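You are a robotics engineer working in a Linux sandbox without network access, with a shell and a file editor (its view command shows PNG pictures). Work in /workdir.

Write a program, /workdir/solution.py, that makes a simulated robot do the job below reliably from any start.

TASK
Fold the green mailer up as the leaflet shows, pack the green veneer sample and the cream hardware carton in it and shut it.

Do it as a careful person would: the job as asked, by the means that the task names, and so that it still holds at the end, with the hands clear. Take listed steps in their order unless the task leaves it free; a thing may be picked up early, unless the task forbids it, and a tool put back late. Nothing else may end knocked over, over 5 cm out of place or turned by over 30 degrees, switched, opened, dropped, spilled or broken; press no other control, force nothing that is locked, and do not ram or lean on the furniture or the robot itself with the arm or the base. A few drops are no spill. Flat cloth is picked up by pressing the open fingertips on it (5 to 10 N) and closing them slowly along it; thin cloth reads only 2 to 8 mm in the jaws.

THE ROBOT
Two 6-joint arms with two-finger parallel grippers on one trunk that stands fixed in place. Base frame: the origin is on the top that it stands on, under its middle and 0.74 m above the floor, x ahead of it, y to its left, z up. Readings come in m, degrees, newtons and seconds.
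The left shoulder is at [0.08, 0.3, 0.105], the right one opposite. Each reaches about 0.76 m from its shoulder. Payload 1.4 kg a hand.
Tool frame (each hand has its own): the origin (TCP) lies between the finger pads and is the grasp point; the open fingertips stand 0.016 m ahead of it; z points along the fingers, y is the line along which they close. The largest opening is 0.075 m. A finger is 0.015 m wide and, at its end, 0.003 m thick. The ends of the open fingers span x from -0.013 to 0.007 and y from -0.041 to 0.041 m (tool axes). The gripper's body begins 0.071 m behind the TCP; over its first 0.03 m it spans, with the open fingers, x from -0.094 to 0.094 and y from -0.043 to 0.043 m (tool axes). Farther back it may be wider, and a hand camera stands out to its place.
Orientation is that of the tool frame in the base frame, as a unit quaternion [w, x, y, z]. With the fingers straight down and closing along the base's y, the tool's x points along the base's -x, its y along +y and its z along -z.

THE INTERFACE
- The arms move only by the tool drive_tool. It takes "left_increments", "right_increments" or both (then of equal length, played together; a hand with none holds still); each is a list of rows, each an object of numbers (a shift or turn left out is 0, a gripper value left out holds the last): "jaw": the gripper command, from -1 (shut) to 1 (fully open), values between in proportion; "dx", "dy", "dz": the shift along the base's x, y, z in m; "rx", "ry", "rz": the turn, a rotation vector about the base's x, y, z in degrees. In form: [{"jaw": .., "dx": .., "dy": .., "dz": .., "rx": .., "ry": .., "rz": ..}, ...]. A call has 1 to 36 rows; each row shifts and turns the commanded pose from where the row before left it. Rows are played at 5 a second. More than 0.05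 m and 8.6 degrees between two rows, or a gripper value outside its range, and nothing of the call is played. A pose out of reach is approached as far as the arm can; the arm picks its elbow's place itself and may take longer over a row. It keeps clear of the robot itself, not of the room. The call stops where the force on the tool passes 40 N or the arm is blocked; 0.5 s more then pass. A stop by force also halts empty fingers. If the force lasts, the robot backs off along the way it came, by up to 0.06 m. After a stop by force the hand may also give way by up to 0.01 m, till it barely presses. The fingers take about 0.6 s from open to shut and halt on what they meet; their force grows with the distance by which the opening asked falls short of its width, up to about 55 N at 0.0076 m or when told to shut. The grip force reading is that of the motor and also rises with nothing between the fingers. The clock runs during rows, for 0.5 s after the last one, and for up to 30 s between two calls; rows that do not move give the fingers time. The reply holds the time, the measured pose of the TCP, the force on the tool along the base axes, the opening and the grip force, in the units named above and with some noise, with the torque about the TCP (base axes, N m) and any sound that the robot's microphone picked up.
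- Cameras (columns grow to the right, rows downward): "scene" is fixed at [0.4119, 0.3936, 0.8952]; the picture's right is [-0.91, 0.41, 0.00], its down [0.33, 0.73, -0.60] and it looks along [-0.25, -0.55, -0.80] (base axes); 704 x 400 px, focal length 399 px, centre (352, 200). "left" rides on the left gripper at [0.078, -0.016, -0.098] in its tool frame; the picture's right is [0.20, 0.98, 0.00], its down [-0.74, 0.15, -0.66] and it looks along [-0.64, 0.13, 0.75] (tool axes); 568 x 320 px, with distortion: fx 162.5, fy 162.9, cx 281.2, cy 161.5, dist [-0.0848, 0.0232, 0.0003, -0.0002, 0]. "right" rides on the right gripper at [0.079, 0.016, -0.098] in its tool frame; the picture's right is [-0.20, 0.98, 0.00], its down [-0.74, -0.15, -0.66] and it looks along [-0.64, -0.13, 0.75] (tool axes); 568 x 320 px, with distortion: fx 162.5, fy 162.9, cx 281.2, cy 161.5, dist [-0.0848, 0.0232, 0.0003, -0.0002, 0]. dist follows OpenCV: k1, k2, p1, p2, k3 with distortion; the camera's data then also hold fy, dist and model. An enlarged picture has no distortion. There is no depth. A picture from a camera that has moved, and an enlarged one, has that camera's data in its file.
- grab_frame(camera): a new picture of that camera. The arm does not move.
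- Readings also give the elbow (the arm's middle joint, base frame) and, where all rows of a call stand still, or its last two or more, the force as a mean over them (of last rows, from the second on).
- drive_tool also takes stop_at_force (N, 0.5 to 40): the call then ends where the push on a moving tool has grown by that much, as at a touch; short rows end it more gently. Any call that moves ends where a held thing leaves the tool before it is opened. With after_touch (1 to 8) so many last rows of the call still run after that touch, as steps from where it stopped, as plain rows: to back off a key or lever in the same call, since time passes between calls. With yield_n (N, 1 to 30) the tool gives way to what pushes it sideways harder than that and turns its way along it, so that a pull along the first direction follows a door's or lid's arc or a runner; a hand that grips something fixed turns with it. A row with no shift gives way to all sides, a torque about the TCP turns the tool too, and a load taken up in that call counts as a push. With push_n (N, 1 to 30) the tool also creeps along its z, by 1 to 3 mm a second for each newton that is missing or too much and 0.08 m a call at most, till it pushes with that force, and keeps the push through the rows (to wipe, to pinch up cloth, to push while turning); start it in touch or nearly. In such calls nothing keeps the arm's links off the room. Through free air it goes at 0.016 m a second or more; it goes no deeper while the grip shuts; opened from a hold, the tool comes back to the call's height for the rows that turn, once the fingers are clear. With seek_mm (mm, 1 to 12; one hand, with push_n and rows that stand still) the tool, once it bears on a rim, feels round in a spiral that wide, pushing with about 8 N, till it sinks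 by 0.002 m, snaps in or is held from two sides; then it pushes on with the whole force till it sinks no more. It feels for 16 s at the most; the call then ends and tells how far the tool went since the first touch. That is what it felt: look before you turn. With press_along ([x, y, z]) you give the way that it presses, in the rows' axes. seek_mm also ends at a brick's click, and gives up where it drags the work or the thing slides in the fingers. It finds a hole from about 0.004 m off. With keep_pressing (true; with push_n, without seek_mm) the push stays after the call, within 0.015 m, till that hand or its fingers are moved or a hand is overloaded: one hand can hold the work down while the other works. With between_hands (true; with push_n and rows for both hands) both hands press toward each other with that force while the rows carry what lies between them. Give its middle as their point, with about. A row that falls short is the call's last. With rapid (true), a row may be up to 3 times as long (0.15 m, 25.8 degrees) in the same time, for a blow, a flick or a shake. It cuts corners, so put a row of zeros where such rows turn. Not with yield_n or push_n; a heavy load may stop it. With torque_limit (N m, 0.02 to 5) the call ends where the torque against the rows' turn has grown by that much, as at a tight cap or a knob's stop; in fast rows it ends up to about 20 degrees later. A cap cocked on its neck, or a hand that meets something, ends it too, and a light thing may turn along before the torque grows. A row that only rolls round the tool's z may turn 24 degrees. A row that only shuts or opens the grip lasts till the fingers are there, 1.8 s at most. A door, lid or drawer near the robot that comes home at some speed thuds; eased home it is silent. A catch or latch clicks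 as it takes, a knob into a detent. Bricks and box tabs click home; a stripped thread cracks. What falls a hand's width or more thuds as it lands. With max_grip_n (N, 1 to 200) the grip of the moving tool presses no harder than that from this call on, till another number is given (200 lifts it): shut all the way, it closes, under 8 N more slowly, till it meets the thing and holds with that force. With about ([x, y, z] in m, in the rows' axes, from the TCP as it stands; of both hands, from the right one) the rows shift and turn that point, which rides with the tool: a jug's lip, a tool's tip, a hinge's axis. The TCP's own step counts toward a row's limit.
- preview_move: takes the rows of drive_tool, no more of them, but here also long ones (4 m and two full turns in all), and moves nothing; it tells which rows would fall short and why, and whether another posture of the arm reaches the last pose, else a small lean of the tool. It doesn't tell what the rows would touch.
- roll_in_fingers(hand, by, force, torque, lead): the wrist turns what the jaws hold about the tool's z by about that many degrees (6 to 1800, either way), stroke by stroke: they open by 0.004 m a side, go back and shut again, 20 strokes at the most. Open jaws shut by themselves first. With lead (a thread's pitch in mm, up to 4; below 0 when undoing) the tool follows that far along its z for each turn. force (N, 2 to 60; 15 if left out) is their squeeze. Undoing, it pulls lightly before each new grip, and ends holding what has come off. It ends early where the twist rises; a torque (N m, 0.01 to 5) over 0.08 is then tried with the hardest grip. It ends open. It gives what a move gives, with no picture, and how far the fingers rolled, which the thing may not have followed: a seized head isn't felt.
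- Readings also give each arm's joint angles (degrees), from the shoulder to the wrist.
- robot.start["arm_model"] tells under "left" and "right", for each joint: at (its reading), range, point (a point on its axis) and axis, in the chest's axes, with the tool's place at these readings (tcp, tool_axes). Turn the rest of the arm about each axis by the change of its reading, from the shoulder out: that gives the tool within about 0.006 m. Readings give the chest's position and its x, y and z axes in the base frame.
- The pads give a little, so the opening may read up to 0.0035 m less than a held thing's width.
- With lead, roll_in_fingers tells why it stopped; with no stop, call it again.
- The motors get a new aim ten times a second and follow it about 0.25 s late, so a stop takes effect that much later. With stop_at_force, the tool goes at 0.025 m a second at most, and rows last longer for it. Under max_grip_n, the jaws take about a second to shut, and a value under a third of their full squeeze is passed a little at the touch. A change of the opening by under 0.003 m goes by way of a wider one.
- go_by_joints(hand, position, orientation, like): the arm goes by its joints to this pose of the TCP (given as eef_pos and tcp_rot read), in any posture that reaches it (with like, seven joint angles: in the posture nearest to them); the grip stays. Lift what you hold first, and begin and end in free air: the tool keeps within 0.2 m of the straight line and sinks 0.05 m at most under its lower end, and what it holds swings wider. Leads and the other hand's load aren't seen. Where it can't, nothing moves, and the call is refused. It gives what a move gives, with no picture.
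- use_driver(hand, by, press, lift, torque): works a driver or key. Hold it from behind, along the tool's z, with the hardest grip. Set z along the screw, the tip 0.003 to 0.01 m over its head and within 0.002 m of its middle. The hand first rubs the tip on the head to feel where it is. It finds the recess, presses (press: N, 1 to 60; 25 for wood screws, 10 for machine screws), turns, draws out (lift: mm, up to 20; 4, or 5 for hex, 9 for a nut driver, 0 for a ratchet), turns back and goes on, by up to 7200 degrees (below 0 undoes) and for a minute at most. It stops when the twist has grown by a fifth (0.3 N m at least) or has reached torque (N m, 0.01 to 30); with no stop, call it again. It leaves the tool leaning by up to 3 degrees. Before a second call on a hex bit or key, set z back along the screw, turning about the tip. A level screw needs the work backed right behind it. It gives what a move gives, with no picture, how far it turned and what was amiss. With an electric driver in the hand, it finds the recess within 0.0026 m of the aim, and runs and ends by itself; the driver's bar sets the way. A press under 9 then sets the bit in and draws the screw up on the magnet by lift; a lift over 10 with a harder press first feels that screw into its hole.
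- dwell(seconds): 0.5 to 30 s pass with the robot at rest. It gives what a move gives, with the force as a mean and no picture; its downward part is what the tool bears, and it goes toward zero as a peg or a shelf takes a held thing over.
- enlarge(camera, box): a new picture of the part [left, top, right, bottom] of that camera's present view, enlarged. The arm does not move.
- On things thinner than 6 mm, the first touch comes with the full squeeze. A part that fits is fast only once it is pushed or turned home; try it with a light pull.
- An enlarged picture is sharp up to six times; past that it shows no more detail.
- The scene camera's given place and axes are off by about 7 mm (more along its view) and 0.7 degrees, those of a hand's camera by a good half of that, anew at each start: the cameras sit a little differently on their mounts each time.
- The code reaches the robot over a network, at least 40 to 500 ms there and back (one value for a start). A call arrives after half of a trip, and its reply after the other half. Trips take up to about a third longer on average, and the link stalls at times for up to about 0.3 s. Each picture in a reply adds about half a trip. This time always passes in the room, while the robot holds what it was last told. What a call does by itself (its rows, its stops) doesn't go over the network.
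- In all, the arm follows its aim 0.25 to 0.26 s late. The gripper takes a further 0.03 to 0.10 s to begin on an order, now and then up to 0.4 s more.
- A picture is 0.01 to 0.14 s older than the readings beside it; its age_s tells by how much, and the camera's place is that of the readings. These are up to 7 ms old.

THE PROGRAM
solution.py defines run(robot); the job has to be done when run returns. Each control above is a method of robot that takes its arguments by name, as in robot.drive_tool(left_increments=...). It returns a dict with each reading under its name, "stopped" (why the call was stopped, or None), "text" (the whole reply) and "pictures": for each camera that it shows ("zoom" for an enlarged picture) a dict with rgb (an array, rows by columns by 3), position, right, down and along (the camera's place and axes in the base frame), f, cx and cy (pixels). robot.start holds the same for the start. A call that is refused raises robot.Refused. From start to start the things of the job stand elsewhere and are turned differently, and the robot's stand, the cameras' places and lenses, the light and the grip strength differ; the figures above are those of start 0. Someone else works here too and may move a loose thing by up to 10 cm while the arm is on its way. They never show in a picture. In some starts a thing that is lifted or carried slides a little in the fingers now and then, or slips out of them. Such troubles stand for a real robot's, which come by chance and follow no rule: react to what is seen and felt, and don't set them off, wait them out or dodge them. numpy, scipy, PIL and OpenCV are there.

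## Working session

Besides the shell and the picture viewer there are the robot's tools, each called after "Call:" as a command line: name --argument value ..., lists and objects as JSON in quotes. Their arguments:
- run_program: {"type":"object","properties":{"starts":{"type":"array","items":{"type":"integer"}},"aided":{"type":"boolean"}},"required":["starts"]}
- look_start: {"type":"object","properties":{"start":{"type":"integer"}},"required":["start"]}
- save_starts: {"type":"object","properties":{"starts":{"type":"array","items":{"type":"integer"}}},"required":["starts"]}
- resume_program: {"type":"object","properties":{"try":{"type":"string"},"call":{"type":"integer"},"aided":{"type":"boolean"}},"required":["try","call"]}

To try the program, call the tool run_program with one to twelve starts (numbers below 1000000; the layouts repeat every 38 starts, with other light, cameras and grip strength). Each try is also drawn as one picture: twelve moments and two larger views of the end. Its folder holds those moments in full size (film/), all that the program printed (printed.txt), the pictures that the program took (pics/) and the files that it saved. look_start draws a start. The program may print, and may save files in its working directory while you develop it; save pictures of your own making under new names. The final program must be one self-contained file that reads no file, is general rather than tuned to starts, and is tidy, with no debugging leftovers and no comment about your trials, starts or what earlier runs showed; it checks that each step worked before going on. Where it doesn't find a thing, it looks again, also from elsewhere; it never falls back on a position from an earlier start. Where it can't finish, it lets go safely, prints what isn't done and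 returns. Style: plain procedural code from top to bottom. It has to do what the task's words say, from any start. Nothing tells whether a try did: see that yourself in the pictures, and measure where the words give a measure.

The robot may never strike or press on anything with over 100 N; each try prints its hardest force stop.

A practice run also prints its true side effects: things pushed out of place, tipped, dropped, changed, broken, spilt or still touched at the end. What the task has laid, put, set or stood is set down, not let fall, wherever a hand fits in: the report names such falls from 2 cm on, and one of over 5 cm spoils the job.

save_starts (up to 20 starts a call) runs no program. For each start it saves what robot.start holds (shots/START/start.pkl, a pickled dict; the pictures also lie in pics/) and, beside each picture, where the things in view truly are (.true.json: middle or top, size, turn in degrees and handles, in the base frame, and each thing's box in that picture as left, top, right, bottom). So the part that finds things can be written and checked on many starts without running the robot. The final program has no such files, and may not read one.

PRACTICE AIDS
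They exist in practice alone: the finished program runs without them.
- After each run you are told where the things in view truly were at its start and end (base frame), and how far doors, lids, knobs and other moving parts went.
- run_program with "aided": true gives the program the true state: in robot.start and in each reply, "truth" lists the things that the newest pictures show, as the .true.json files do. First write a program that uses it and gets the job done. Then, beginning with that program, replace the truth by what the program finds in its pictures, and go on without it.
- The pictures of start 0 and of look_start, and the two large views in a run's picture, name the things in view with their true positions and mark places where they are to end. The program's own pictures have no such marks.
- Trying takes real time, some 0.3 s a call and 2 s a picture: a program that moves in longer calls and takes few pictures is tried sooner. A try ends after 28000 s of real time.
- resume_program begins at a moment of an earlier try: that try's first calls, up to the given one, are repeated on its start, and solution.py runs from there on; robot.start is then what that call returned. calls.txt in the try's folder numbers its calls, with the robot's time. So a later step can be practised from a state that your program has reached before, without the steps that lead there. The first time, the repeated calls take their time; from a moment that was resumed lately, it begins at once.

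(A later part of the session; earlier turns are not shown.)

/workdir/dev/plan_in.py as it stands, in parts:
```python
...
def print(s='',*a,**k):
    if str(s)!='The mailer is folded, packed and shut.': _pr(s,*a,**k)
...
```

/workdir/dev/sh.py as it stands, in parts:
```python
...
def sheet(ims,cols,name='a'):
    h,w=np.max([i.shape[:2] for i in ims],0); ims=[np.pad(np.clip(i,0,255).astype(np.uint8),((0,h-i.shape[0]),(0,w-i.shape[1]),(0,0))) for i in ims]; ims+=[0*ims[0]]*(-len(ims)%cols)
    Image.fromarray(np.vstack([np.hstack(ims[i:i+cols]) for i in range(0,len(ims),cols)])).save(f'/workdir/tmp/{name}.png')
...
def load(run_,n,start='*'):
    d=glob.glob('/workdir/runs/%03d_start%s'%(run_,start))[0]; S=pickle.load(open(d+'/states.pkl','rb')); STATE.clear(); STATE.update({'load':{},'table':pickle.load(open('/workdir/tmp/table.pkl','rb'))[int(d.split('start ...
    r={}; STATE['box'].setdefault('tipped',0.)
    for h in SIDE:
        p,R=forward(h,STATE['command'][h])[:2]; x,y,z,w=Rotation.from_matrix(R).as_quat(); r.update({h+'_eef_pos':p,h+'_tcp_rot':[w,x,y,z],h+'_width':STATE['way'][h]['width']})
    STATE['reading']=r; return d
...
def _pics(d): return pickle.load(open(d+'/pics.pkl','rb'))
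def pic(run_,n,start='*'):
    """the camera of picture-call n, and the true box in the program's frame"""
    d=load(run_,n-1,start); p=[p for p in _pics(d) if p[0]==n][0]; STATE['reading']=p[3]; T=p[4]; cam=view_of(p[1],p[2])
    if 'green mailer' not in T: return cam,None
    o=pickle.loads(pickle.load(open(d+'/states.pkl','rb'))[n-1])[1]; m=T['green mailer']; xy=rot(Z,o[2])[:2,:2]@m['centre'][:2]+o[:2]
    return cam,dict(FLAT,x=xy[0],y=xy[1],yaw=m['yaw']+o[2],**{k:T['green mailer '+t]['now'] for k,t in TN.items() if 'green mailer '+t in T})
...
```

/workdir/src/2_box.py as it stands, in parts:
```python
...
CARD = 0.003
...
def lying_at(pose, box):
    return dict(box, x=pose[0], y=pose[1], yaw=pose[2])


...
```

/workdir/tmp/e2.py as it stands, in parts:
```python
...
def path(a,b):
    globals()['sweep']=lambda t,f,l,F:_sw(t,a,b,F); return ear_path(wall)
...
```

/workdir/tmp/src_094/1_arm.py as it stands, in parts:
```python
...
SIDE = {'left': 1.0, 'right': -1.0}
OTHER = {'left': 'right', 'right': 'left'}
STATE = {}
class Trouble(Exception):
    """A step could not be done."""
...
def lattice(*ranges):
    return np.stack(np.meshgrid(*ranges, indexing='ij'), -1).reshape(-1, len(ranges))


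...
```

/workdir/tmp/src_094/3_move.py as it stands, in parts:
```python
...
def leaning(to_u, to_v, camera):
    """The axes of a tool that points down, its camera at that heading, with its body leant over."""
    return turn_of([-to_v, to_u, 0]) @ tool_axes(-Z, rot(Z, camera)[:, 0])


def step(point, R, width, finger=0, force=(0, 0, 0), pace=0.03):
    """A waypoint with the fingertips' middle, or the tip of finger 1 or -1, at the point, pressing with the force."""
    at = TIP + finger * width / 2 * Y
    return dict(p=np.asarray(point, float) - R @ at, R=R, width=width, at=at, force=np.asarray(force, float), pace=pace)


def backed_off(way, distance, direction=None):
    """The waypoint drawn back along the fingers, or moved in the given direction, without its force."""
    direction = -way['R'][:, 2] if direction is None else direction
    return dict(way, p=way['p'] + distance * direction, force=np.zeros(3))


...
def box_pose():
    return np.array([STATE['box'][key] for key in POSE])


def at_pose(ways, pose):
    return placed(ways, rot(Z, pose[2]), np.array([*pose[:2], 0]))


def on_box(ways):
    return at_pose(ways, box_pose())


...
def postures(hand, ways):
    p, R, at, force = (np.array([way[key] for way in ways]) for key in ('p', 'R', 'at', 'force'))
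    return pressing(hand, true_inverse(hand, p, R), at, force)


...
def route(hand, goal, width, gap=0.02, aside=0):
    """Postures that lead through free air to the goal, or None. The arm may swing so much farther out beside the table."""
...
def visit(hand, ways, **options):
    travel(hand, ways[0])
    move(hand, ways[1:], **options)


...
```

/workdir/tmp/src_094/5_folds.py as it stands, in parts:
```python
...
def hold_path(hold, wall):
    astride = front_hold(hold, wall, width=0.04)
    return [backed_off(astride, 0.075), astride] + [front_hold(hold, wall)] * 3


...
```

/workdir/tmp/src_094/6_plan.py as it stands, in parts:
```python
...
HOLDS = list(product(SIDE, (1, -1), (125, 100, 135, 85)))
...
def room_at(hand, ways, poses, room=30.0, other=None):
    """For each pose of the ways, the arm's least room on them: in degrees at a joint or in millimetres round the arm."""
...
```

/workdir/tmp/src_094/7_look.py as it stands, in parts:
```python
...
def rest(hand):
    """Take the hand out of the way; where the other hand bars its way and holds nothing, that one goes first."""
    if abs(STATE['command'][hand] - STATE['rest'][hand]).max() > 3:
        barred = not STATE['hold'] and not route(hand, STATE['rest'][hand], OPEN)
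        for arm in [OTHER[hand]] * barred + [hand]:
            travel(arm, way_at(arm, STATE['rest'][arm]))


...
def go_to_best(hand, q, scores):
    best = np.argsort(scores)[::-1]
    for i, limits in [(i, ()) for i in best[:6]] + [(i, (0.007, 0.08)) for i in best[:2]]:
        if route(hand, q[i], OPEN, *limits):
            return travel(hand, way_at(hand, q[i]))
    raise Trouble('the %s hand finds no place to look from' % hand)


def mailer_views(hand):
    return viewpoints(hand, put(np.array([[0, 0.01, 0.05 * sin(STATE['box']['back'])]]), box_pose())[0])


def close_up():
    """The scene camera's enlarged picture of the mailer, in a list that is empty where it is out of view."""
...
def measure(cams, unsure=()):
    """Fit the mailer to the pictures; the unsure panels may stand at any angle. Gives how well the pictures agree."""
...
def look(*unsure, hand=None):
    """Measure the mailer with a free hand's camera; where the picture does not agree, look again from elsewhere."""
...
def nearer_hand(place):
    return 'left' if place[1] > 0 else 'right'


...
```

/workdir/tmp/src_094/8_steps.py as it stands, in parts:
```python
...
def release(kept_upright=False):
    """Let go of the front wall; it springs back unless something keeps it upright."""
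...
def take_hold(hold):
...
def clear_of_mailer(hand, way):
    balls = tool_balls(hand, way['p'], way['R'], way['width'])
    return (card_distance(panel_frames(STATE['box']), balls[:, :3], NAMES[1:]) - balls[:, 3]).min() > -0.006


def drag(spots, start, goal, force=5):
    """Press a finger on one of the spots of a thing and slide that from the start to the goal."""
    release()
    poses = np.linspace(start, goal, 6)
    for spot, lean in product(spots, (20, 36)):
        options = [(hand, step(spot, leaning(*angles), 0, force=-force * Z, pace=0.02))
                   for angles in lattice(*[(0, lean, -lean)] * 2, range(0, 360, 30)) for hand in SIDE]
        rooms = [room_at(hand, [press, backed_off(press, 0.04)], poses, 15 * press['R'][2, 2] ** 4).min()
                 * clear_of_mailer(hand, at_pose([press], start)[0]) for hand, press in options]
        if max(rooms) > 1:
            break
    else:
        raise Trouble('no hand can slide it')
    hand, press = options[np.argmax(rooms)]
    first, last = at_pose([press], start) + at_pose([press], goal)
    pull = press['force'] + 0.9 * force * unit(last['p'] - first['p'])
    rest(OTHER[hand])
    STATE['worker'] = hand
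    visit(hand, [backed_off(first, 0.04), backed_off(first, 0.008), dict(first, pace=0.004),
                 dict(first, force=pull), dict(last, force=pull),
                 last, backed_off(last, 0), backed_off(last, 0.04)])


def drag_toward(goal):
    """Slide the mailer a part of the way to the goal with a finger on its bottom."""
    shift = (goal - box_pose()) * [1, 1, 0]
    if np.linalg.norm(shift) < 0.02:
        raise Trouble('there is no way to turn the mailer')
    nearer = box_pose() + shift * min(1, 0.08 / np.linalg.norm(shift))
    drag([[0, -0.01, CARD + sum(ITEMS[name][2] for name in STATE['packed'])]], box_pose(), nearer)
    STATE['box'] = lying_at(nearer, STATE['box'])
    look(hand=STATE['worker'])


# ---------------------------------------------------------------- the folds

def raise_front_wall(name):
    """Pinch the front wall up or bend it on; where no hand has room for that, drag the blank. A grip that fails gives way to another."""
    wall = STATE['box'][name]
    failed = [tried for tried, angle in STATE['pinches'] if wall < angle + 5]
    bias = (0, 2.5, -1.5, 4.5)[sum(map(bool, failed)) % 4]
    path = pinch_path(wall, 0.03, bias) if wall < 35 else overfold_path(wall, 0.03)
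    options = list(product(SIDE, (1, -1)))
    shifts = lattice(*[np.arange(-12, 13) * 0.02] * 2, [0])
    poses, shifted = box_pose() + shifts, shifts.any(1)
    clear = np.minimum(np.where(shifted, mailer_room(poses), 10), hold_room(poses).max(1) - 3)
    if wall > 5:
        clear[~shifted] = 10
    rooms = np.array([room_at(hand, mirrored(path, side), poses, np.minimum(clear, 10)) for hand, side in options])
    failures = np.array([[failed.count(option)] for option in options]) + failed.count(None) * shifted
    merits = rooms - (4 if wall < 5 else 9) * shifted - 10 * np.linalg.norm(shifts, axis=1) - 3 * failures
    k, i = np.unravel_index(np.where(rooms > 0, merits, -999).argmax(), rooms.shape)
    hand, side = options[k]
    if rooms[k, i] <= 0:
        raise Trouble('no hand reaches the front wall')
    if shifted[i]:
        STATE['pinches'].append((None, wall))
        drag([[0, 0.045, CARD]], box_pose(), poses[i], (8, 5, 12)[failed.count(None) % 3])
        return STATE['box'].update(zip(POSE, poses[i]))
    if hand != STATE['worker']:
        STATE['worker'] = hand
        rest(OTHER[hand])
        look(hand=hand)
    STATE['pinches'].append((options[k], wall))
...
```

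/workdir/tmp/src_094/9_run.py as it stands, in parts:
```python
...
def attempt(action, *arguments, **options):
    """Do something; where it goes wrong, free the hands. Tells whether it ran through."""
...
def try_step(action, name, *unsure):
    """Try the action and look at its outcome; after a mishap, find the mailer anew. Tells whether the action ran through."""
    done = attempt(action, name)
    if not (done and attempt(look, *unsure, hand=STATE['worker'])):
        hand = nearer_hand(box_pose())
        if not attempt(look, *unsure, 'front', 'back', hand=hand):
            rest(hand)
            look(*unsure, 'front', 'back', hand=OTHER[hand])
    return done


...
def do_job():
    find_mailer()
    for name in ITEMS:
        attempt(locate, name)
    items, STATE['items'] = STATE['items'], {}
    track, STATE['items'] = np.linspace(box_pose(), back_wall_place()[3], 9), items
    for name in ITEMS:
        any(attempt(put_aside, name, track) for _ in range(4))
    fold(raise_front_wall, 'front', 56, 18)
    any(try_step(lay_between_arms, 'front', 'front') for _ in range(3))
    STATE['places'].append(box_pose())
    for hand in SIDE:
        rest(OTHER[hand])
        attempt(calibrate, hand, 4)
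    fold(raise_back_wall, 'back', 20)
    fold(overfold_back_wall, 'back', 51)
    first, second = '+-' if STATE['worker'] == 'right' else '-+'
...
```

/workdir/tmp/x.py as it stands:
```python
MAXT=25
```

View /workdir/runs/094_start320/film.png

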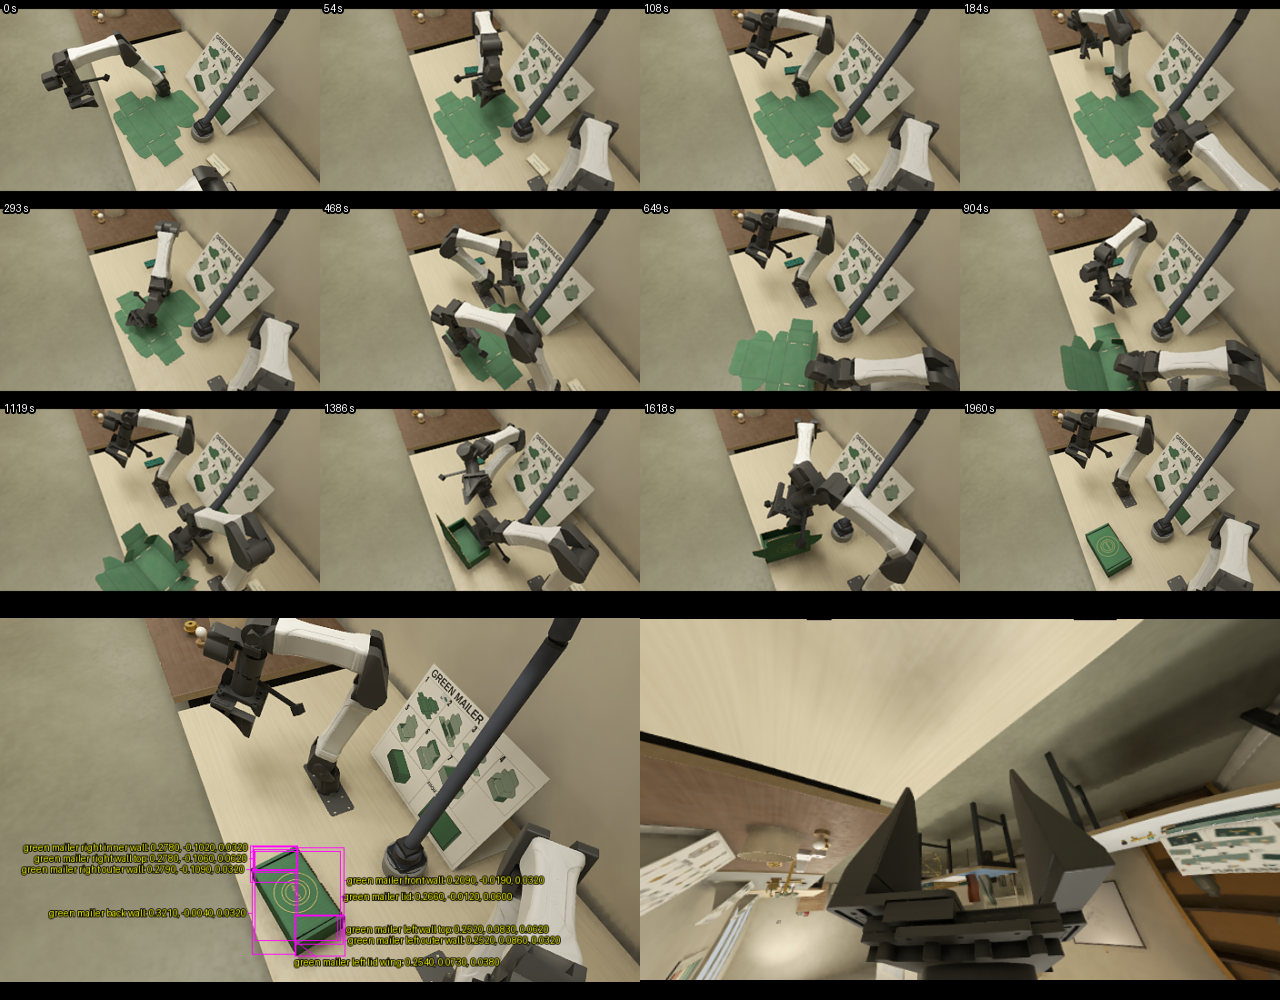

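```bash
cd /workdir; python3 - <<'E'
def sub(f,a,b):
    t=open(f).read(); assert t.count(a)==1,(f,a,t.count(a)); open(f,'w').write(t.replace(a,b))
sub('src/8_steps.py','''def drag(spots, start, goal, force=5):
    """Press a finger on one of the spots of a thing and slide that from the start to the goal."""
    release()
    poses = np.linspace(start, goal, 6)
    for spot, lean in product(spots, (20, 36)):
        options = [(hand, step(spot, leaning(*angles), 0, force=-force * Z, pace=0.02))
                   for angles in lattice(*[(0, lean, -lean)] * 2, range(0, 360, 30)) for hand in SIDE]
        rooms = [room_at(hand, [press, backed_off(press, 0.04)], poses, 15 * press['R'][2, 2] ** 4).min()
                 * clear_of_mailer(hand, at_pose([press], start)[0]) for hand, press in options]
        if max(rooms) > 1:
            break
    else:
        raise Trouble('no hand can slide it')
    hand, press = options[np.argmax(rooms)]
''','''def finger_on(spots, poses, force, approach=0.04):
    """The hand and its waypoint for pressing a finger on one of the spots of a thing, at all of these poses."""
    for spot, lean in product(spots, (20, 36)):
        options = [(hand, step(spot, leaning(*angles), 0, force=-force * Z, pace=0.02))
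                   for angles in lattice(*[(0, lean, -lean)] * 2, range(0, 360, 30)) for hand in SIDE]
        rooms = [room_at(hand, [press, backed_off(press, approach)], poses, 15 * press['R'][2, 2] ** 4).min()
                 * clear_of_mailer(hand, at_pose([press], poses[0])[0]) for hand, press in options]
        if max(rooms) > 1:
            return options[np.argmax(rooms)]
    raise Trouble('no finger reaches it')


def drag(spots, start, goal, force=5):
    """Press a finger on one of the spots of a thing and slide that from the start to the goal."""
    release()
    hand, press = finger_on(spots, np.linspace(start, goal, 6), force)
''')
sub('src/8_steps.py','''    STATE['box'] = lying_at(nearer, STATE['box'])
    look(hand=STATE['worker'])
''','''    STATE['box'] = lying_at(nearer, STATE['box'])
    look(hand=STATE['worker'])
    if np.linalg.norm((nearer - box_pose())[:2]) > 0.04:
        STATE['mishaps'].append(box_pose())


def find_tipped(hand, expected):
    """The blank as it is seen to lie tipped back onto its lid."""
    cams, measured, fits = [snap(hand)] + close_up(), STATE['box'], []
    for sag in (7, 11, 3):
        STATE['box'] = dict(expected, tipped=expected['back'] - sag, back=expected['back'] - sag)
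        fits.append((measure(cams, ('front',)), STATE['box']))
    STATE['box'] = measured
    share, tipped = max(fits, key=lambda fit: fit[0])
    if share < 0.55:
        raise Trouble('the mailer is not seen to have tipped over')
    return tipped


def set_upright(hand, expected):
    """Press the bottom of a blank that has tipped over down onto the table again."""
    tipped = find_tipped(hand, expected)
    upright = STATE['box'] = dict(tipped, tipped=0)
    hand, press = finger_on([[0, 0.01, CARD + 0.008]], box_pose()[None], 0, 0.17)
    press = on_box([press])[0]
    STATE.update(box=tipped, worker=hand)
    try:
        rest(OTHER[hand])
        visit(hand, [backed_off(press, 0.17), press, press, backed_off(press, 0.1)])
    finally:
        STATE['box'] = upright
    look('front', 'back', hand=hand)
''')
sub('src/9_run.py','''    done = attempt(action, name)
    if not (done and attempt(look, *unsure, hand=STATE['worker'])):
        hand = nearer_hand(box_pose())
        if not attempt(look, *unsure, 'front', 'back', hand=hand):
''','''    done = attempt(action, name)
    expected = dict(STATE['box'])
    if not (done and attempt(look, *unsure, hand=STATE['worker'])):
        hand, may_tip = nearer_hand(box_pose()), expected['back'] > 20 and not STATE['folded']
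        if not (attempt(look, *unsure, 'front', 'back', hand=hand) or may_tip and attempt(set_upright, hand, expected)):
''')
sub('src/9_run.py',"'front', 56, 18)","'front', 56, 24)")
E
cat dev/stop.py; grep -n -i "resum\|states" dev/real.py | cut -c1-260; ls dev; cat dev/res*.py 2>/dev/null | head -30; cat mk
cat > tmp/t5.py <<'E'
exec(open('dev/sh.py').read())
c=[pic(94,211,319)[0],pic(94,212,319)[0]]; print([x['name'] for x in c])
load(94,199,319); exp=dict(STATE['box']); load(94,212,319)
snap=lambda h:c[0]; close_up=lambda:c[1:]
t=find_tipped('right',exp); print({k:round(t[k],3) for k in ('x','y','yaw','front','back','tipped')})
STATE['box']=dict(t,tipped=0); h,p=finger_on([[0,.01,CARD+.008]],box_pose()[None],0,.17); p=on_box([p])[0]; print(h,p['p'],p['R'][:,2],p['R'][:,0])
STATE['box']=t; print(route(h,postures(h,[backed_off(p,.17)])[0],0) is not None)
E
timeout 60 python3 tmp/t5.py
```

```text
_fh=free_hands
def free_hands():
    try: shot('t%d'%DBG['n'])
    except IndexError: shot('t%d'%DBG['n'],'scene')
    log(' state',tstate()); DBG['tr']=DBG.get('tr',0)+1
    if DBG['tr']>=globals().get('MAXT',6): raise SystemExit
    _fh()
5:DBG=dict(tt={},T={},pics=[],n=0,states={},off=np.zeros(3),old=dict(FLAT),v=0,cpu=time.time())
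29:def keep(): DBG['states'][DBG['n']]=pickle.dumps(({k:v for k,v in STATE.items() if k not in('robot','reading','camera','sightings')},DBG['off'],DBG['old']))
91:        log('cpu%.0f'%time.process_time(),*['%s %d:%d'%(k,*v) for k,v in DBG['tt'].items()]); keep(); pickle.dump(DBG['pics'],open('pics.pkl','wb')); pickle.dump(DBG['states'],open('states.pkl','wb'))
base0.py
base1.py
base2.py
body.py
cal26.py
e1.py
e10.py
e11.py
e12.py
e2.py
e3.py
e4.py
e5.py
e6.py
e7.py
e8.py
e9.py
ed.py
h.py
insist.py
items.py
kin.py
lib.py
looks.py
map.py
mock.py
model.py
mont.py
opt.py
plan.py
plan_in.py
probe.py
real.py
res.py
sh.py
slow.py
stepsB.py
stop.py
tfind.py
titems.py
x.py
x1.py
x2.py
x2b.py
x3.py
x4.py
x5.py
x6_lid.py
RES=b'\x80\x04\x95\xf7\x0e\x00\x00\x00\x00\x00\x00}\x94(\x8c\x05error\x94}\x94(\x8c\x04left\x94\x8c\x16numpy._core.multiarray\x94\x8c\x0c_reconstruct\x94\x93\x94\x8c\x05numpy\x94\x8c\x07ndarray\x94\x93\x94K\x00\x85\x94C\x01b\x94\x87\x94R\x94(K\x01K\x11\x85\x94h\x07\x8c\x05dtype\x94\x93\x94\x8c\x02f8\x94\x89\x88\x87\x94R\x94(K\x03\x8c\x01<\x94NNNJ\xff\xff\xff\xffJ\xff\xff\xff\xffK\x00t\x94b\x89C\x88C\xae\xe9D\xcc\x02\xe5\xbfL\xb7\xeb;VW\xa5?+\xe1>\x9e9J\xbf??\x9e\x17\x9d1D\xf0?\xe2_8\x01#[\t\xc0\x11\x9c\xe27W1\xf3?1\xf2\x8a\x0eh\x15g?\x9dx\x17\xc8:\x08;\xbf\xd0\x9f\xc1\xd3\x84%\x1e?\xa7\xae\x8b\xdfp\xf9\xd1?\x9e\xee\xe5\x0c\x90\x81\xb4?\xd4\x83]H\x13 \x97\xbf\xefS\x9e\xd6eVF?\x85"\xa7aj\x16d?.\x93\xb0\x1b\x9f\x95Q?\xa0]\x8c\xc5\xba\xbd\xd1?\xc2R\xf2\xe6{5\xe4\xbf\x94t\x94b\x8c\x05right\x94h\x06h\tK\x00\x85\x94h\x0b\x87\x94R\x94(K\x01K\x11\x85\x94h\x13\x89C\x88\xf1\x9b~\xc2\xd7\x19\xe3\xbf\xbc\x86\xf7\x03\xa6\xf3\xd0\xbfb}(P\x9d\x89\xed?\xdd>\x1dDg\xbd\xec?\xda\xebzG\x14\xe8\xe4\xbf\x88LoH\xd3\x98\xd5\xbf=R\x97\xa6*\x87U\xbf\xfe\x17|\x072 q?Z\xb1@\xdbw\x94\x10\xbf4\n\xb7\x04\xc9U\xb8?.x\x03\xb0\xa3K\xc5\xbf\xaa\xf3\x87J2\xee\xb3\xbf\xaa[\xfa\x9cKsE\xbft\xe3\'\xbcm\x1cd\xbf\xeaC\xde\x1dJ\xa4B\xbf\xbc\xb4P\xb6\xd0j\xc2\xbf9Y\xde\x1cp\x1d\xf2\xbf\x94t\x94bu\x8c\x07command\x94}\x94(h\x03h\x06h\tK\x00\x85\x94h\x0b\x87\x94R\x94(K\x01K\x06\x85\x94h\x13\x89C0l\xc7\xbc\xb09\xe4G@=y\xe5$N\x01$\xc0\x11/\xfb\xafc\x97a@"[\x8e\xeb.E@@\xb6\xd5+\xd4\x04>Q@~\xefWra\xc8H\xc0\x94t\x94bh\x18h\x06h\tK\x00\x85\x94h\x0b\x87\x94R\x94(K\x01K\x06\x85\x94h\x13\x89C0\xfb\xff\xff\xff\xff\xffC\xc0\xc0\x18\xd3W\x03\x00>\xc0I:FO\x05@Z@\xa2\x9e\xaf\xed\xbf\xc0R@\x01\x00\x00\x00\x00\x80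V@\x9a\x99\x99\x99\x99\x95\x17=\x94t\x94bu\x8c\x03way\x94}\x94(h\x03}\x94(\x8c\x01p\x94h\x06h\tK\x00\x85\x94h\x0b\x87\x94R\x94(K\x01K\x03\x85\x94h\x13\x89C\x18\xfex`O\xe2\xc3\xca?\xceU\xdc\xaf\xfe`\xb3?\xd2c9\xb5S\xc9\xa2?\x94t\x94b\x8c\x01R\x94h\x06h\tK\x00\x85\x94h\x0b\x87\x94R\x94(K\x01K\x03K\x03\x86\x94h\x13\x89CH\xf5\r\x8a\x1esj\xc6?\xcf\x87V\xd73f\xef?\x87\xcd\xed\x81\xd6\xae\xb4\xbf]9\xe5\x87f\x9d\xe9?\xdcQ\xad\x12_G\xc8\xbfyp\xc1=\xc81\xe2\xbf\xea\x1a\xe35\xe0W\xe2\xbf0\xdc\xf7\xc9X\xde\xa1?\xf8T\xa8\xdbg2\xea\xbf\x94t\x94b\x8c\x05width\x94K\x00\x8c\x02at\x94h\x06h\tK\x00\x85\x94h\x0b\x87\x94R\x94(K\x01K\x03\x85\x94h\x13\x89C\x18\xcf\xd0`<\x9d\x8e\x89?8\x14\xc6\x12G\xbb;\xbc\x01\x0e1\xbf9\x89\xa1?\x94t\x94b\x8c\x05force\x94h\x06h\tK\x00\x85\x94h\x0b\x87\x94R\x94(K\x01K\x03\x85\x94h\x13\x89C\x18\x00\x00\x00\x00\x00\x00\x00\x00\x00\x00\x00\x00\x00\x00\x00\x00\x00\x00\x00\x00\x00\x00$\xc0\x94t\x94b\x8c\x04pace\x94G?\x94z\xe1G\xae\x14{uh\x18}\x94(h0h\x06h\tK\x00\x85\x94h\x0b\x87\x94R\x94(K\x01K\x03\x85\x94h\x13\x89C\x18\x95\x14t\x82\xc33\xc9?-\xe0\x01\xcac\xde\xda\xbf\x92\x16\x91\xeb_*\xcc?\x94t\x94bh7h\x06h\tK\x00\x85\x94h\x0b\x87\x94R\x94(K\x01K\x03K\x03\x86\x94h\x13\x89CHE.6*zZ\xe5\xbf\xd5\xdf\xa2\xbe\xf6\x8e\xe4?\xf5\xf7\xe74e\x1d\xd8?\xe9\xf1\xaa|\xefD\xe2?\xc8\xb0\xd9\xe5\xfb\x83\xe8?\xa4a\xb1\x87.\xe4\xd2\xbfC~\xc0_\x85\x9c\xde\xbfe\xc7\xa987\x95\x92?:\xd0?\x8e\xa2\x18\xec\xbf\x94t\x94bh>G?\xb3333333h?h\x06h\tK\x00\x85\x94h\x0b\x87\x94R\x94(K\x01K\x03\x85\x94h\x13\x89C\x18\xfc\xa9\xf1\xd2MbP\xbf\x00\x00\x00\x00\x00\x00\x00\x00\xb8\x1e\x85\xebQ\xb8\x8e?\x94t\x94bhFh\x06h\tK\x00\x85\x94h\x0b\x87\x94R\x94(K\x01K\x03\x85\x94h\x13\x89C\x18\x00\x00\x00\x00\x00\x00\x00\x00\x00\x00\x00\x00\x00\x00\x00\x00\x00\x00\x00\x00\x00\x00\x00\x00\x94t\x94bhMG?\x9e\xb8Q\xeb\x85\x1e\xb8uu\x8c\x05mount\x94}\x94(\x8c\x05right\x94h\x06h\tK\x00\x85\x94h\x0b\x87\x94R\x94(K\x01K\x03\x85\x94h\x13\x89C\x18\x9f\x15R\x19\xa1%\xb4?kN\x80\xbe\x94U\x8f?U\xfa\xf6o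;A\xb9\xbf\x94t\x94bh\x06h\tK\x00\x85\x94h\x0b\x87\x94R\x94(K\x01K\x03K\x03\x86\x94h\x13\x89CH\xd6g\xdePy/\xca\xbf\x9bj!\xb7\xcb\xa4\xe7\xbfu{\x9c4\xa8\x8b\xe4\xbfy_)\xbc\xbaR\xef?6\x8e\x08\xc1\xf2\xf2\xc3\xbf\x86\x00\xcd\xc7\xdf\xf6\xc0\xbf\x00|\x8bmt\x86a\xbfX;E\xc2\x84\xfa\xe4\xbfN\xa2{w\xf5)\xe8?\x94t\x94b\x86\x94\x8c\x04left\x94h\x06h\tK\x00\x85\x94h\x0b\x87\x94R\x94(K\x01K\x03\x85\x94h\x13\x89C\x18\n\xe3\t@*;\xb4?09\xae\xb0\xcc\xd5\x8f\xbf\xdd\xef\x15\xb8\xb0\xe1\xb8\xbf\x94t\x94bh\x06h\tK\x00\x85\x94h\x0b\x87\x94R\x94(K\x01K\x03K\x03\x86\x94h\x13\x89CH\x18\xa2\x95\x91X\xff\xc9?z\r\x94\xf4\x17\x9b\xe7\xbf\xde\x94\x93\xae\x9c\x9a\xe4\xbf\xb2\xe4\xdd\xf0@U\xef?@\xea\xca\x12p\x99\xc3?\x90\xf5^]\x86\x14\xc1?\x00\x10\xd7.\x9b>$?M\x8d{\x86\xb1\n\xe5\xbfJ\x19\x9e\\\xe7\x1b\xe8?\x94t\x94b\x86\x94u\x8c\x04rest\x94}\x94(h\x03h\x06h\tK\x00\x85\x94h\x0b\x87\x94R\x94(K\x01K\x06\x85\x94h\x10\x8c\x02i8\x94\x89\x88\x87\x94R\x94(K\x03h\x14NNNJ\xff\xff\xff\xffJ\xff\xff\xff\xffK\x00t\x94b\x89C0\xd8\xff\xff\xff\xff\xff\xff\xff\xe2\xff\xff\xff\xff\xff\xff\xffi\x00\x00\x00\x00\x00\x00\x00K\x00\x00\x00\x00\x00\x00\x00Z\x00\x00\x00\x00\x00\x00\x00\x00\x00\x00\x00\x00\x00\x00\x00\x94t\x94bh\x18h\x06h\tK\x00\x85\x94h\x0b\x87\x94R\x94(K\x01K\x06\x85\x94h\x8d\x89C0\xd8\xff\xff\xff\xff\xff\xff\xff\xe2\xff\xff\xff\xff\xff\xff\xffi\x00\x00\x00\x00\x00\x00\x00K\x00\x00\x00\x00\x00\x00\x00Z\x00\x00\x00\x00\x00\x00\x00\x00\x00\x00\x00\x00\x00\x00\x00\x94t\x94bu\x8c\x05items\x94}\x94\x8c\x04load\x94}\x94\x8c\x06folded\x94]\x94(\x8c\x06outer-\x94\x8c\x06outer+\x94\x8c\x05wing-\x94e\x8c\x06packed\x94]\x94(\x8c\rveneer sample\x94\x8c\x0fhardware carton\x94e\x8c\x06clicks\x94K\x02\x8c\x04hold\x94h\x03J\xff\xff\xff\xffK}\x87\x94\x8c\x06worker\x94h\x03\x8c\x06chance\x94\x8c\x14numpy.random._pickle\x94\x8c\x10__generator_ctor\x94\x93\x94h\xa9\x8c\x14__bit_generator_ctor\x94\x93\x94\x8c\x13numpy.random._pcg64\x94\x8c\x05PCG64\x94\x93\x94\x85\x94R\x94}\x94(\x8c\rbit_generator\x94\x8c\x05PCG64\x94\x8c\x05state\x94}\x94(h\xb6\x8a\x10\x93\xeb\x9e\xae\x99\xc5\'\x01}\xc8\x88\xb5"\xf0^\x06\x8c\x03inc\x94\x8a\x10\xa9sxD\xbc3\x81X\x82\x1a\xf7:\xdb\xda\x8dAu\x8c\nhas_uint32\x94K\x00\x8c\x08uinteger\x94K\x00u\x8c\x1anumpy.random.bit_generator\x94\x8c\x1b__pyx_unpickle_SeedSequence\x94\x93\x94h\xbb\x8c\x0cSeedSequence\x94\x93\x94J"\xa2\xea\x03N\x87\x94R\x94(K\x00K\x00h\x06h\tK\x00\x85\x94h\x0b\x87\x94R\x94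(K\x01K\x04\x85\x94h\x10\x8c\x02u4\x94\x89\x88\x87\x94R\x94(K\x03h\x14NNNJ\xff\xff\xff\xffJ\xff\xff\xff\xffK\x00t\x94b\x89C\x10\x07\xeb@\xfe6:6O\x9d\x00\xb2N\xa7z\x9a\xc8\x94t\x94bK\x04)t\x94b\x86\x94b\x85\x94R\x94\x8c\tlast seen\x94}\x94(h\xa2h\x06h\tK\x00\x85\x94h\x0b\x87\x94R\x94(K\x01K\x03\x85\x94h\x13\x89C\x18\xf5=yX\xa85\xbd?\xf5\x06_\x98L\x15\xe2\xbf\x9a\x99\x99\x99\x99\xe9[@\x94t\x94bh\xa3h\x06h\tK\x00\x85\x94h\x0b\x87\x94R\x94(K\x01K\x03\x85\x94h\x13\x89C\x18\xc2\xaf\x03\xe7\x8c(\xd5?A\x90\xa0\xf81\xe6\xd2?\x9a\x99\x99\x99\x99\xe9V@\x94t\x94bu\x8c\x05grips\x94}\x94h\x03G?J6\xe2\xeb\x1cC-s\x8c\x05scene\x94h\x06h\tK\x00\x85\x94h\x0b\x87\x94R\x94(K\x01K\x03\x85\x94h\x13\x89C\x18:`!\xc5I\xd4\xe0?\x8e\x14\xf6\x93\xea\xba\xef\xbf\x0b#\xa1A\xc33\xf2?\x94t\x94bh\x06h\tK\x00\x85\x94h\x0b\x87\x94R\x94(K\x01K\x03K\x03\x86\x94h\x13\x89CH\xb0\xac\xaa\xe1aJ\xed?W\x19\x7f9\x1f4\xd4?\xab\xe1\xaa\xd5[\x02\xd0\xbf\xd6\x88\xa2\xb8\xcd\xc6\xd9?$\xbd\x9d\x1a"\xfd\xe6\xbf+\x88\x02\xdf\xc1%\xe2?P\xf1\x90\xc1m\xedE\xbf\xb2h\x00\xe1\xc0\xd5\xe3\xbf\x15\x1c\x16+[\x1c\xe9\xbf\x94t\x94b\x86\x94\x8c\x03box\x94}\x94(\x8c\x05front\x94KX\x8c\x04back\x94h\x04\x8c\x06scalar\x94\x93\x94h\x13C\x08\xde\xc2\xf7\xdb\x92\xb6U@\x94\x86\x94R\x94\x8c\x03lid\x94h\xf3h\x13C\x08{T]\xa2\xac\x9c\xf2\xbf\x94\x86\x94R\x94\x8c\x04tuck\x94G\x00\x00\x00\x00\x00\x00\x00\x00\x8c\x06outer+\x94h\xf3h\x13C\x08q<\xad\t\'kV@\x94\x86\x94R\x94\x8c\x04top+\x94h\xf3h\x13C\x08-\x8e\xd6\x1c\xa3\xc3V@\x94\x86\x94R\x94\x8c\x06inner+\x94h\xf3h\x13C\x08\x00\x00\x00\x00\x00@V@\x94\x86\x94R\x94\x8c\nfront ear+\x94h\xf3h\x13C\x08\xffAG\x18\xfdvV@\x94\x86\x94R\x94\x8c\tback ear+\x94h\xf3h\x13C\x08\x15\xdaW\xf3%yV@\x94\x86\x94R\x94\x8c\x05wing+\x94G\x00\x00\x00\x00\x00\x00\x00\x00\x8c\x06outer-\x94h\xf3h\x13C\x08\xc8\xaa\xc0\x0e\xbd&V@\x94\x86\x94R\x94\x8c\x04top-\x94h\xf3h\x13C\x08\x8a3\'9d\xbcV@\x94\x86\x94R\x94\x8c\x06inner-\x94h\xf3h\x13C\x08\x00\x00\x00\x00\x00@V@\x94\x86\x94R\x94\x8c\nfront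 ear-\x94h\xf3h\x13C\x08\xbc\xf8#\x8a\xa5yV@\x94\x86\x94R\x94\x8c\tback ear-\x94h\xf3h\x13C\x08\xde\x06\xf2\xc2\xa4\x80V@\x94\x86\x94R\x94\x8c\x05wing-\x94h\xf3h\x13C\x08NsxK\xc5jV@\x94\x86\x94R\x94\x8c\x01x\x94h\xf3h\x13C\x08[\xa1\xef\xbb\xe5h\xd0?\x94\x86\x94R\x94\x8c\x01y\x94h\xf3h\x13C\x08\tD\x86"_\x9b\x90?\x94\x86\x94R\x94\x8c\x03yaw\x94h\xf3h\x13C\x08\x1a_m\xb5\xf20p@\x94\x86\x94R\x94u\x8c\x07leaflet\x94h\x06h\tK\x00\x85\x94h\x0b\x87\x94R\x94(K\x01K\x03\x85\x94h\x13\x89C\x18\xef\x1e\x08\xb88\x13\xbe\xbf\x89As\xf5\xff\xbe\xc8\xbf\x00\x00\x00\x00\x00\xc0U@\x94t\x94b\x8c\x06places\x94]\x94(h\x06h\tK\x00\x85\x94h\x0b\x87\x94R\x94(K\x01K\x03\x85\x94h\x13\x89C\x18\xc1;\xcb\x1a\xe4\x14\xcf?\xac\xb0\xd4\x16\xda\xbe\xc2\xbf\x16U}\xa7\x8d\xafS@\x94t\x94bh\x06h\tK\x00\x85\x94h\x0b\x87\x94R\x94(K\x01K\x03\x85\x94h\x13\x89C\x18\x12\x17,\xeb\xfd\x8f\xd0?1=\xc9\xbc\xaa\xb6\xba\xbf\xe8p1\x06\x15Mr@\x94t\x94be\x8c\x05table\x94h\x06h\tK\x00\x85\x94h\x0b\x87\x94R\x94(K\x01K\x03\x85\x94h\x13\x89C\x18,s\xf1\x88\xea\xd0\xd6?4a\xc5d\x1c\xe6\xc7\xbf\x00\x00\x00\x00\x00pV@\x94t\x94b\x8c\x07held at\x94h\x06h\tK\x00\x85\x94h\x0b\x87\x94R\x94(K\x01K\x03\x85\x94h\x13\x89C\x18[\xa1\xef\xbb\xe5h\xd0?\tD\x86"_\x9b\x90?\x1a_m\xb5\xf20p@\x94t\x94buh\x06h\tK\x00\x85\x94h\x0b\x87\x94R\x94(K\x01K\x03\x85\x94h\x13\x89C\x18\x00\x03\xcaq\x92:|\xbf`\xea1\x99\xa5\xb3l\xbf\x00\xc0xt\xceW\xc7\xbf\x94t\x94b}\x94(h\xf0G@U\xe0\x00\x00\x00\x00\x00h\xf1G@Uffffffh\xf7G?\xf0\x00\x00\x00\x00\x00\x00h\xfbG\x00\x00\x00\x00\x00\x00\x00\x00h\xfcG@V\x80\x00\x00\x00\x00\x00j\x00\x01\x00\x00G@W\x99\x99\x99\x99\x99\x9aj\x04\x01\x00\x00G@U9\x99\x99\x99\x99\x9aj\x08\x01\x00\x00G@V`\x00\x00\x00\x00\x00j\x0c\x01\x00\x00G@V`\x00\x00\x00\x00\x00j\x10\x01\x00\x00G\x00\x00\x00\x00\x00\x00\x00\x00j\x11\x01\x00\x00G@V\xa6fffffj\x15\x01\x00\x00G@W\xa0\x00\x00\x00\x00\x00j\x19\x01\x00\x00G@U333333j\x1d\x01\x00\x00G@V\x99\x99\x99\x99\x99\x9aj!\x01\x00\x00G@V\x86fffffj%\x01\x00\x00G@V\xb333333j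)\x01\x00\x00G\x00\x00\x00\x00\x00\x00\x00\x00j-\x01\x00\x00G\x00\x00\x00\x00\x00\x00\x00\x00j1\x01\x00\x00G\x00\x00\x00\x00\x00\x00\x00\x00u\x87\x94.'
RES_N=398
def main():
    first, second = '+-' if STATE['worker'] == 'right' else '-+'
    for tag in (first, second):
        fold(fold_wing, 'wing' + tag)
    fold(lay_lid, 'lid', 38)
    fold(shut_lid, 'lid', 80)
    for hand in SIDE:
        rest(hand)
#!/bin/bash
cd /workdir; cat $(ls src/*.py | LC_ALL=C sort) "$@" > solution.py; python3 -c "compile(open('solution.py').read(),'s','exec')"
['right', 'scene']
{'x': np.float64(0.371), 'y': np.float64(-0.371), 'yaw': np.float64(-117.569), 'front': np.float64(54.712), 'back': np.float64(43.645), 'tipped': np.float64(42.466)}
right [ 0.375 -0.374  0.025] [ 0.303 -0.158 -0.94 ] [-0.463 -0.886  0.   ]
True
```

```bash
cd /workdir; python3 - <<'E'
import pickle
S=pickle.load(open('runs/094_start319/states.pkl','rb'))
open('dev/res.py','w').write('RES=%r\nRES_N=199\n'%S[199]+'''
def main():
    STATE['box']['tipped']=0.
    def nothing(name): raise Trouble('as before')
    try_step(nothing,'front ear-','front ear-')
    print('after', {k: round(float(STATE['box'][k]),3) for k in ('x','y','yaw','front','back','tipped','front ear-')})
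    take_hold(('right',1,125) if ('right',1,125) in HOLDS and room_at('right',hold_path(('right',1,125),68),box_pose()[None])[0]>1 else max(HOLDS,key=lambda h: room_at(h[0],hold_path(h,68),box_pose()[None])[0]))
    print('held', STATE['hold'])
    release()
''')
E
grep -n "RES" dev/real.py | cut -c1-300; ./mk dev/real.py dev/stop.py tmp/x.py dev/res.py
```

```text
81:        if 'RES' in globals():
82:            s,DBG['off'],DBG['old']=pickle.loads(RES); STATE.update(s,robot=Spy(robot),reading=robot.start,sightings=[]); DBG['n']=RES_N
```

Call:
resume_program --try "094_start319" --call 199

```text
start 319: the program ran to its end; ended at 711 s after 56 calls; force stops 1, the hardest at 40 N; side effects: none; picture: runs/095_start319/film.png
truly, at the start (base frame, m): green mailer middle [0.238, -0.322, 0.002], turned -41.0 degrees; green veneer sample middle [0.117, -0.025, 0.008], turned 31.0 degrees; cream hardware carton middle [0.532, -0.378, 0.009], turned 154.0 degrees; green mailer right back ear middle [0.385, -0.336, 0.002], turned to 0.0 degrees (shut 90.0, open 0.0); green mailer right lid wing middle [0.434, -0.263, 0.002], turned to 0.0 degrees (shut 90.0, open 0.0); green mailer back wall middle [0.295, -0.256, 0.002], turned to -0.0 degrees (shut 90.0, open 0.0); green mailer lid middle [0.35, -0.192, 0.002], turned to -0.0 degrees (shut 90.0, open 0.0); green mailer right outer wall middle [0.336, -0.407, 0.002], turned to -0.0 degrees (shut 90.0, open 0.0); green mailer right wall top middle [0.361, -0.429, 0.002], turned to 0.0 degrees (shut 90.0, open 0.0); green mailer right inner wall middle [0.387, -0.45, 0.002], turned to 0.0 degrees (shut 90.0, open 0.0); green mailer tuck flap middle [0.404, -0.13, 0.002], turned to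 -0.0 degrees (shut 90.0, open 0.0); green mailer right front ear middle [0.273, -0.466, 0.002], turned to -0.0 degrees (shut 90.0, open 0.0); green mailer left lid wing middle [0.268, -0.12, 0.002], turned to 0.0 degrees (shut 90.0, open 0.0); green mailer left back ear middle [0.203, -0.179, 0.002], turned to 0.0 degrees (shut 90.0, open 0.0); green mailer front wall middle [0.181, -0.388, 0.002], turned to 0.0 degrees (shut 90.0, open 0.0); green mailer left outer wall middle [0.14, -0.238, 0.002], turned to -0.0 degrees (shut 90.0, open 0.0)
truly, at the end (base frame, m): green mailer middle [0.435, -0.388, 0.044], turned -124.0 degrees; green veneer sample middle [0.205, 0.335, 0.008], turned -91.0 degrees; green mailer inside top [0.438, -0.39, 0.042], turned -124.0 degrees; cream hardware carton middle [0.631, -0.293, 0.009], turned -179.0 degrees; green mailer right front ear middle [0.345, -0.472, 0.114], turned to 1.4 degrees (shut 90.0, open 0.0); green mailer left front ear middle [0.479, -0.273, 0.114], turned to -1.0 degrees (shut 90.0, open 0.0); green mailer front wall middle [0.413, -0.372, 0.115], turned to 62.1 degrees (shut 90.0, open 0.0); green mailer right wall top middle [0.343, -0.522, 0.044], turned to 0.0 degrees (shut 90.0, open 0.0); green mailer right outer wall middle [0.362, -0.494, 0.044], turned to 0.0 degrees (shut 90.0, open 0.0); green mailer right inner wall middle [0.325, -0.55, 0.044], turned to -0.0 degrees (shut 90.0, open 0.0); green mailer left outer wall middle [0.507, -0.281, 0.044], turned to 0.0 degrees (shut 90.0, open 0.0); green mailer left wall top middle [0.526, -0.253, 0.044], turned to -0.1 degrees (shut 90.0, open 0.0); leaflet middle [0.508, -0.019, 0.133], turned -41.0 degrees; green mailer left inner wall middle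 [0.545, -0.225, 0.044], turned to -0.1 degrees (shut 90.0, open 0.0); green mailer right back ear middle [0.423, -0.524, 0.002], turned to 0.6 degrees (shut 90.0, open 0.0); green mailer right lid wing middle [0.501, -0.565, 0.002], turned to 0.5 degrees (shut 90.0, open 0.0)
truly, parts that move: green mailer right back ear turns from 90 (shut) to 0 (open) degrees: 0 at the start, 0 to 0.6 on the way, 0.6 at the end; green mailer right lid wing turns from 90 (shut) to 0 (open) degrees: 0 at the start, 0 to 0.5 on the way, 0.5 at the end; green mailer back wall turns from 90 (shut) to 0 (open) degrees: -0 at the start, -0.1 to 63.9 on the way, 48 at the end; green mailer lid turns from 90 (shut) to 0 (open) degrees: -0 at the start, -0.2 to 12.2 on the way, 0.5 at the end; green mailer right outer wall turns from 90 (shut) to 0 (open) degrees: -0 at the start, -0 to 1.5 on the way, 0 at the end; green mailer right wall top turns from 90 (shut) to 0 (open) degrees: 0 at the start, -0.1 to 0 on the way, 0 at the end; green mailer right inner wall turns from 90 (shut) to 0 (open) degrees: 0 at the start, 0 to 0 on the way, -0 at the end; green mailer tuck flap turns from 90 (shut) to 0 (open) degrees: -0 at the start, -0 to 1 on the way, 1 at the end
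Nothing: as before.
Look: the mailer does not look as expected.
Set upright: the mailer does not look as expected.
```

```bash
cd /workdir; ./mk; cut -c1-160 runs/095_start319/log.txt | head -50; cat > tmp/t6.py <<'E'
exec(open('dev/sh.py').read())
P=_pics('/workdir/runs/095_start319'); print([(p[0],p[1][0]) for p in P])
S=pickle.load(open('/workdir/runs/095_start319/states.pkl','rb'))
last=None
for n in sorted(S):
    s=pickle.loads(S[n])[0]; w=s['way']['right']; k=str(w['p'])
    if k!=last: print(n,k,w['R'][:,2],w['width'],[round(float(s['box'][q]),3) for q in ('x','y','yaw','tipped')])
    last=k
ims=[]
for p in P[3:19]:
    im=cv2.resize(np.array(p[2]['rgb']).astype(np.uint8),(440,250)); cv2.putText(im,str(p[0]),(5,20),0,.7,(255,0,0),2); ims.append(im)
sheet(ims,4)
E
python3 tmp/t6.py
```

```text
 state 
  .207 le586 r[ 0 -1 -2]F[ 0  0 -2]w40 
 l#212 r 0.11 M44,-39,-127 B-8
 l#215 r 0.16 M46,-39,-126 F47 fe-75
 l#220 r 0.16 M45,-37,-126 F57 fe-3
TROUBLE#220 the mailer does not look as expected look
 state 
 l#227 r 0.74 M37,-35,-126 B46
 l#227 r 0.63 M38,-36,-126 F60
 l#227 r 0.84 M36,-35,-126 F49 B51
  .229 se845 r[ 0 -1 -2]F[ 1  0 -1]w0 
 l#232 r 0.20 M53,-42,-124 B-8
 l#235 r 0.20 M52,-42,-125 F38
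 l#238 r 0.21 M52,-42,-125 B-2
TROUBLE#238 the mailer does not look as expected look
 state 
 l#247 l 0.26 M52,-43,-125 F107
 l#252 l 0.32 M51,-44,-125 
 l#255 l 0.24 M51,-44,-126 F49
TROUBLE#255 the mailer does not look as expected look
unsure, 'front', 'back', hand=OTHER[hand])
  File "solution.py", line 2464, in f
    try: r=old(*a,**k)
  File "solution.py", line 1519, in look
    raise Trouble('the mailer does not look as expected')
<run_path>.Trouble: the mailer does not look as expected

END#255 t710 real751
cpu53 dwell 3:3 grab_ 15:17 enlar 13:19 go_by 12:10 drive 13:55
[(201, 's'), (202, 'l'), (203, 'r'), (204, 's'), (211, 'r'), (212, 's'), (214, 'r'), (215, 's'), (217, 'r'), (219, 'r'), (220, 's'), (221, 's'), (226, 'r'), (227, 's'), (231, 'r'), (232, 's'), (234, 'r'), (235, 's'), (237, 'r'), (238, 's'), (239, 's'), (246, 'l'), (247, 's'), (249, 'l'), (251, 'l'), (252, 's'), (254, 'l'), (255, 's')]Traceback (most recent call last):
  File "/workdir/tmp/t6.py", line 7, in <module>
    if k!=last: print(n,k,w['R'][:,2],w['width'],[round(float(s['box'][q]),3) for q in ('x','y','yaw','tipped')])
                                                              ~~~~~~~~^^^
KeyError: 'tipped'
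```

View /workdir/tmp/a.png

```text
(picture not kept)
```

```bash
cd /workdir; python3 - <<'E'
def sub(f,a,b):
    t=open(f).read(); assert t.count(a)==1,(f,a,t.count(a)); open(f,'w').write(t.replace(a,b))
sub('src/8_steps.py','''    press = on_box([press])[0]
    STATE.update(box=tipped, worker=hand)
    try:
        rest(OTHER[hand])
        visit(hand, [backed_off(press, 0.17), press, press, backed_off(press, 0.1)])
''','''    path = [dict(press, p=press['p'] + [0, back, up]) for back, up in ((0.025, 0.16), (0.02, 0.08), (-0.015, 0), (-0.015, 0))]
    STATE.update(box=tipped, worker=hand)
    try:
        rest(OTHER[hand])
        visit(hand, on_box(path + [backed_off(path[-1], 0.1)]))
''')
sub('src/8_steps.py','''    """Press the bottom of a blank that has tipped over down onto the table again."""''','''    """Reach in behind the front wall of a blank that has tipped over, and press its bottom onto the table again."""''')
t=open('dev/res.py').read(); t=t[:t.index('def main')]+'''def main():
    STATE['box']['tipped']=0.
    expected=dict(STATE['box'])
    q=mailer_views('right'); go_to_best('right',q,-abs(q-STATE['command']['right']).max(1))
    set_upright('right',expected)
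    print('after', {k: round(float(STATE['box'][k]),3) for k in ('x','y','yaw','front','back','tipped','front ear-')})
'''
open('dev/res.py','w').write(t)
E
./mk dev/real.py dev/stop.py tmp/x.py dev/res.py
```

```text
(no output)
```

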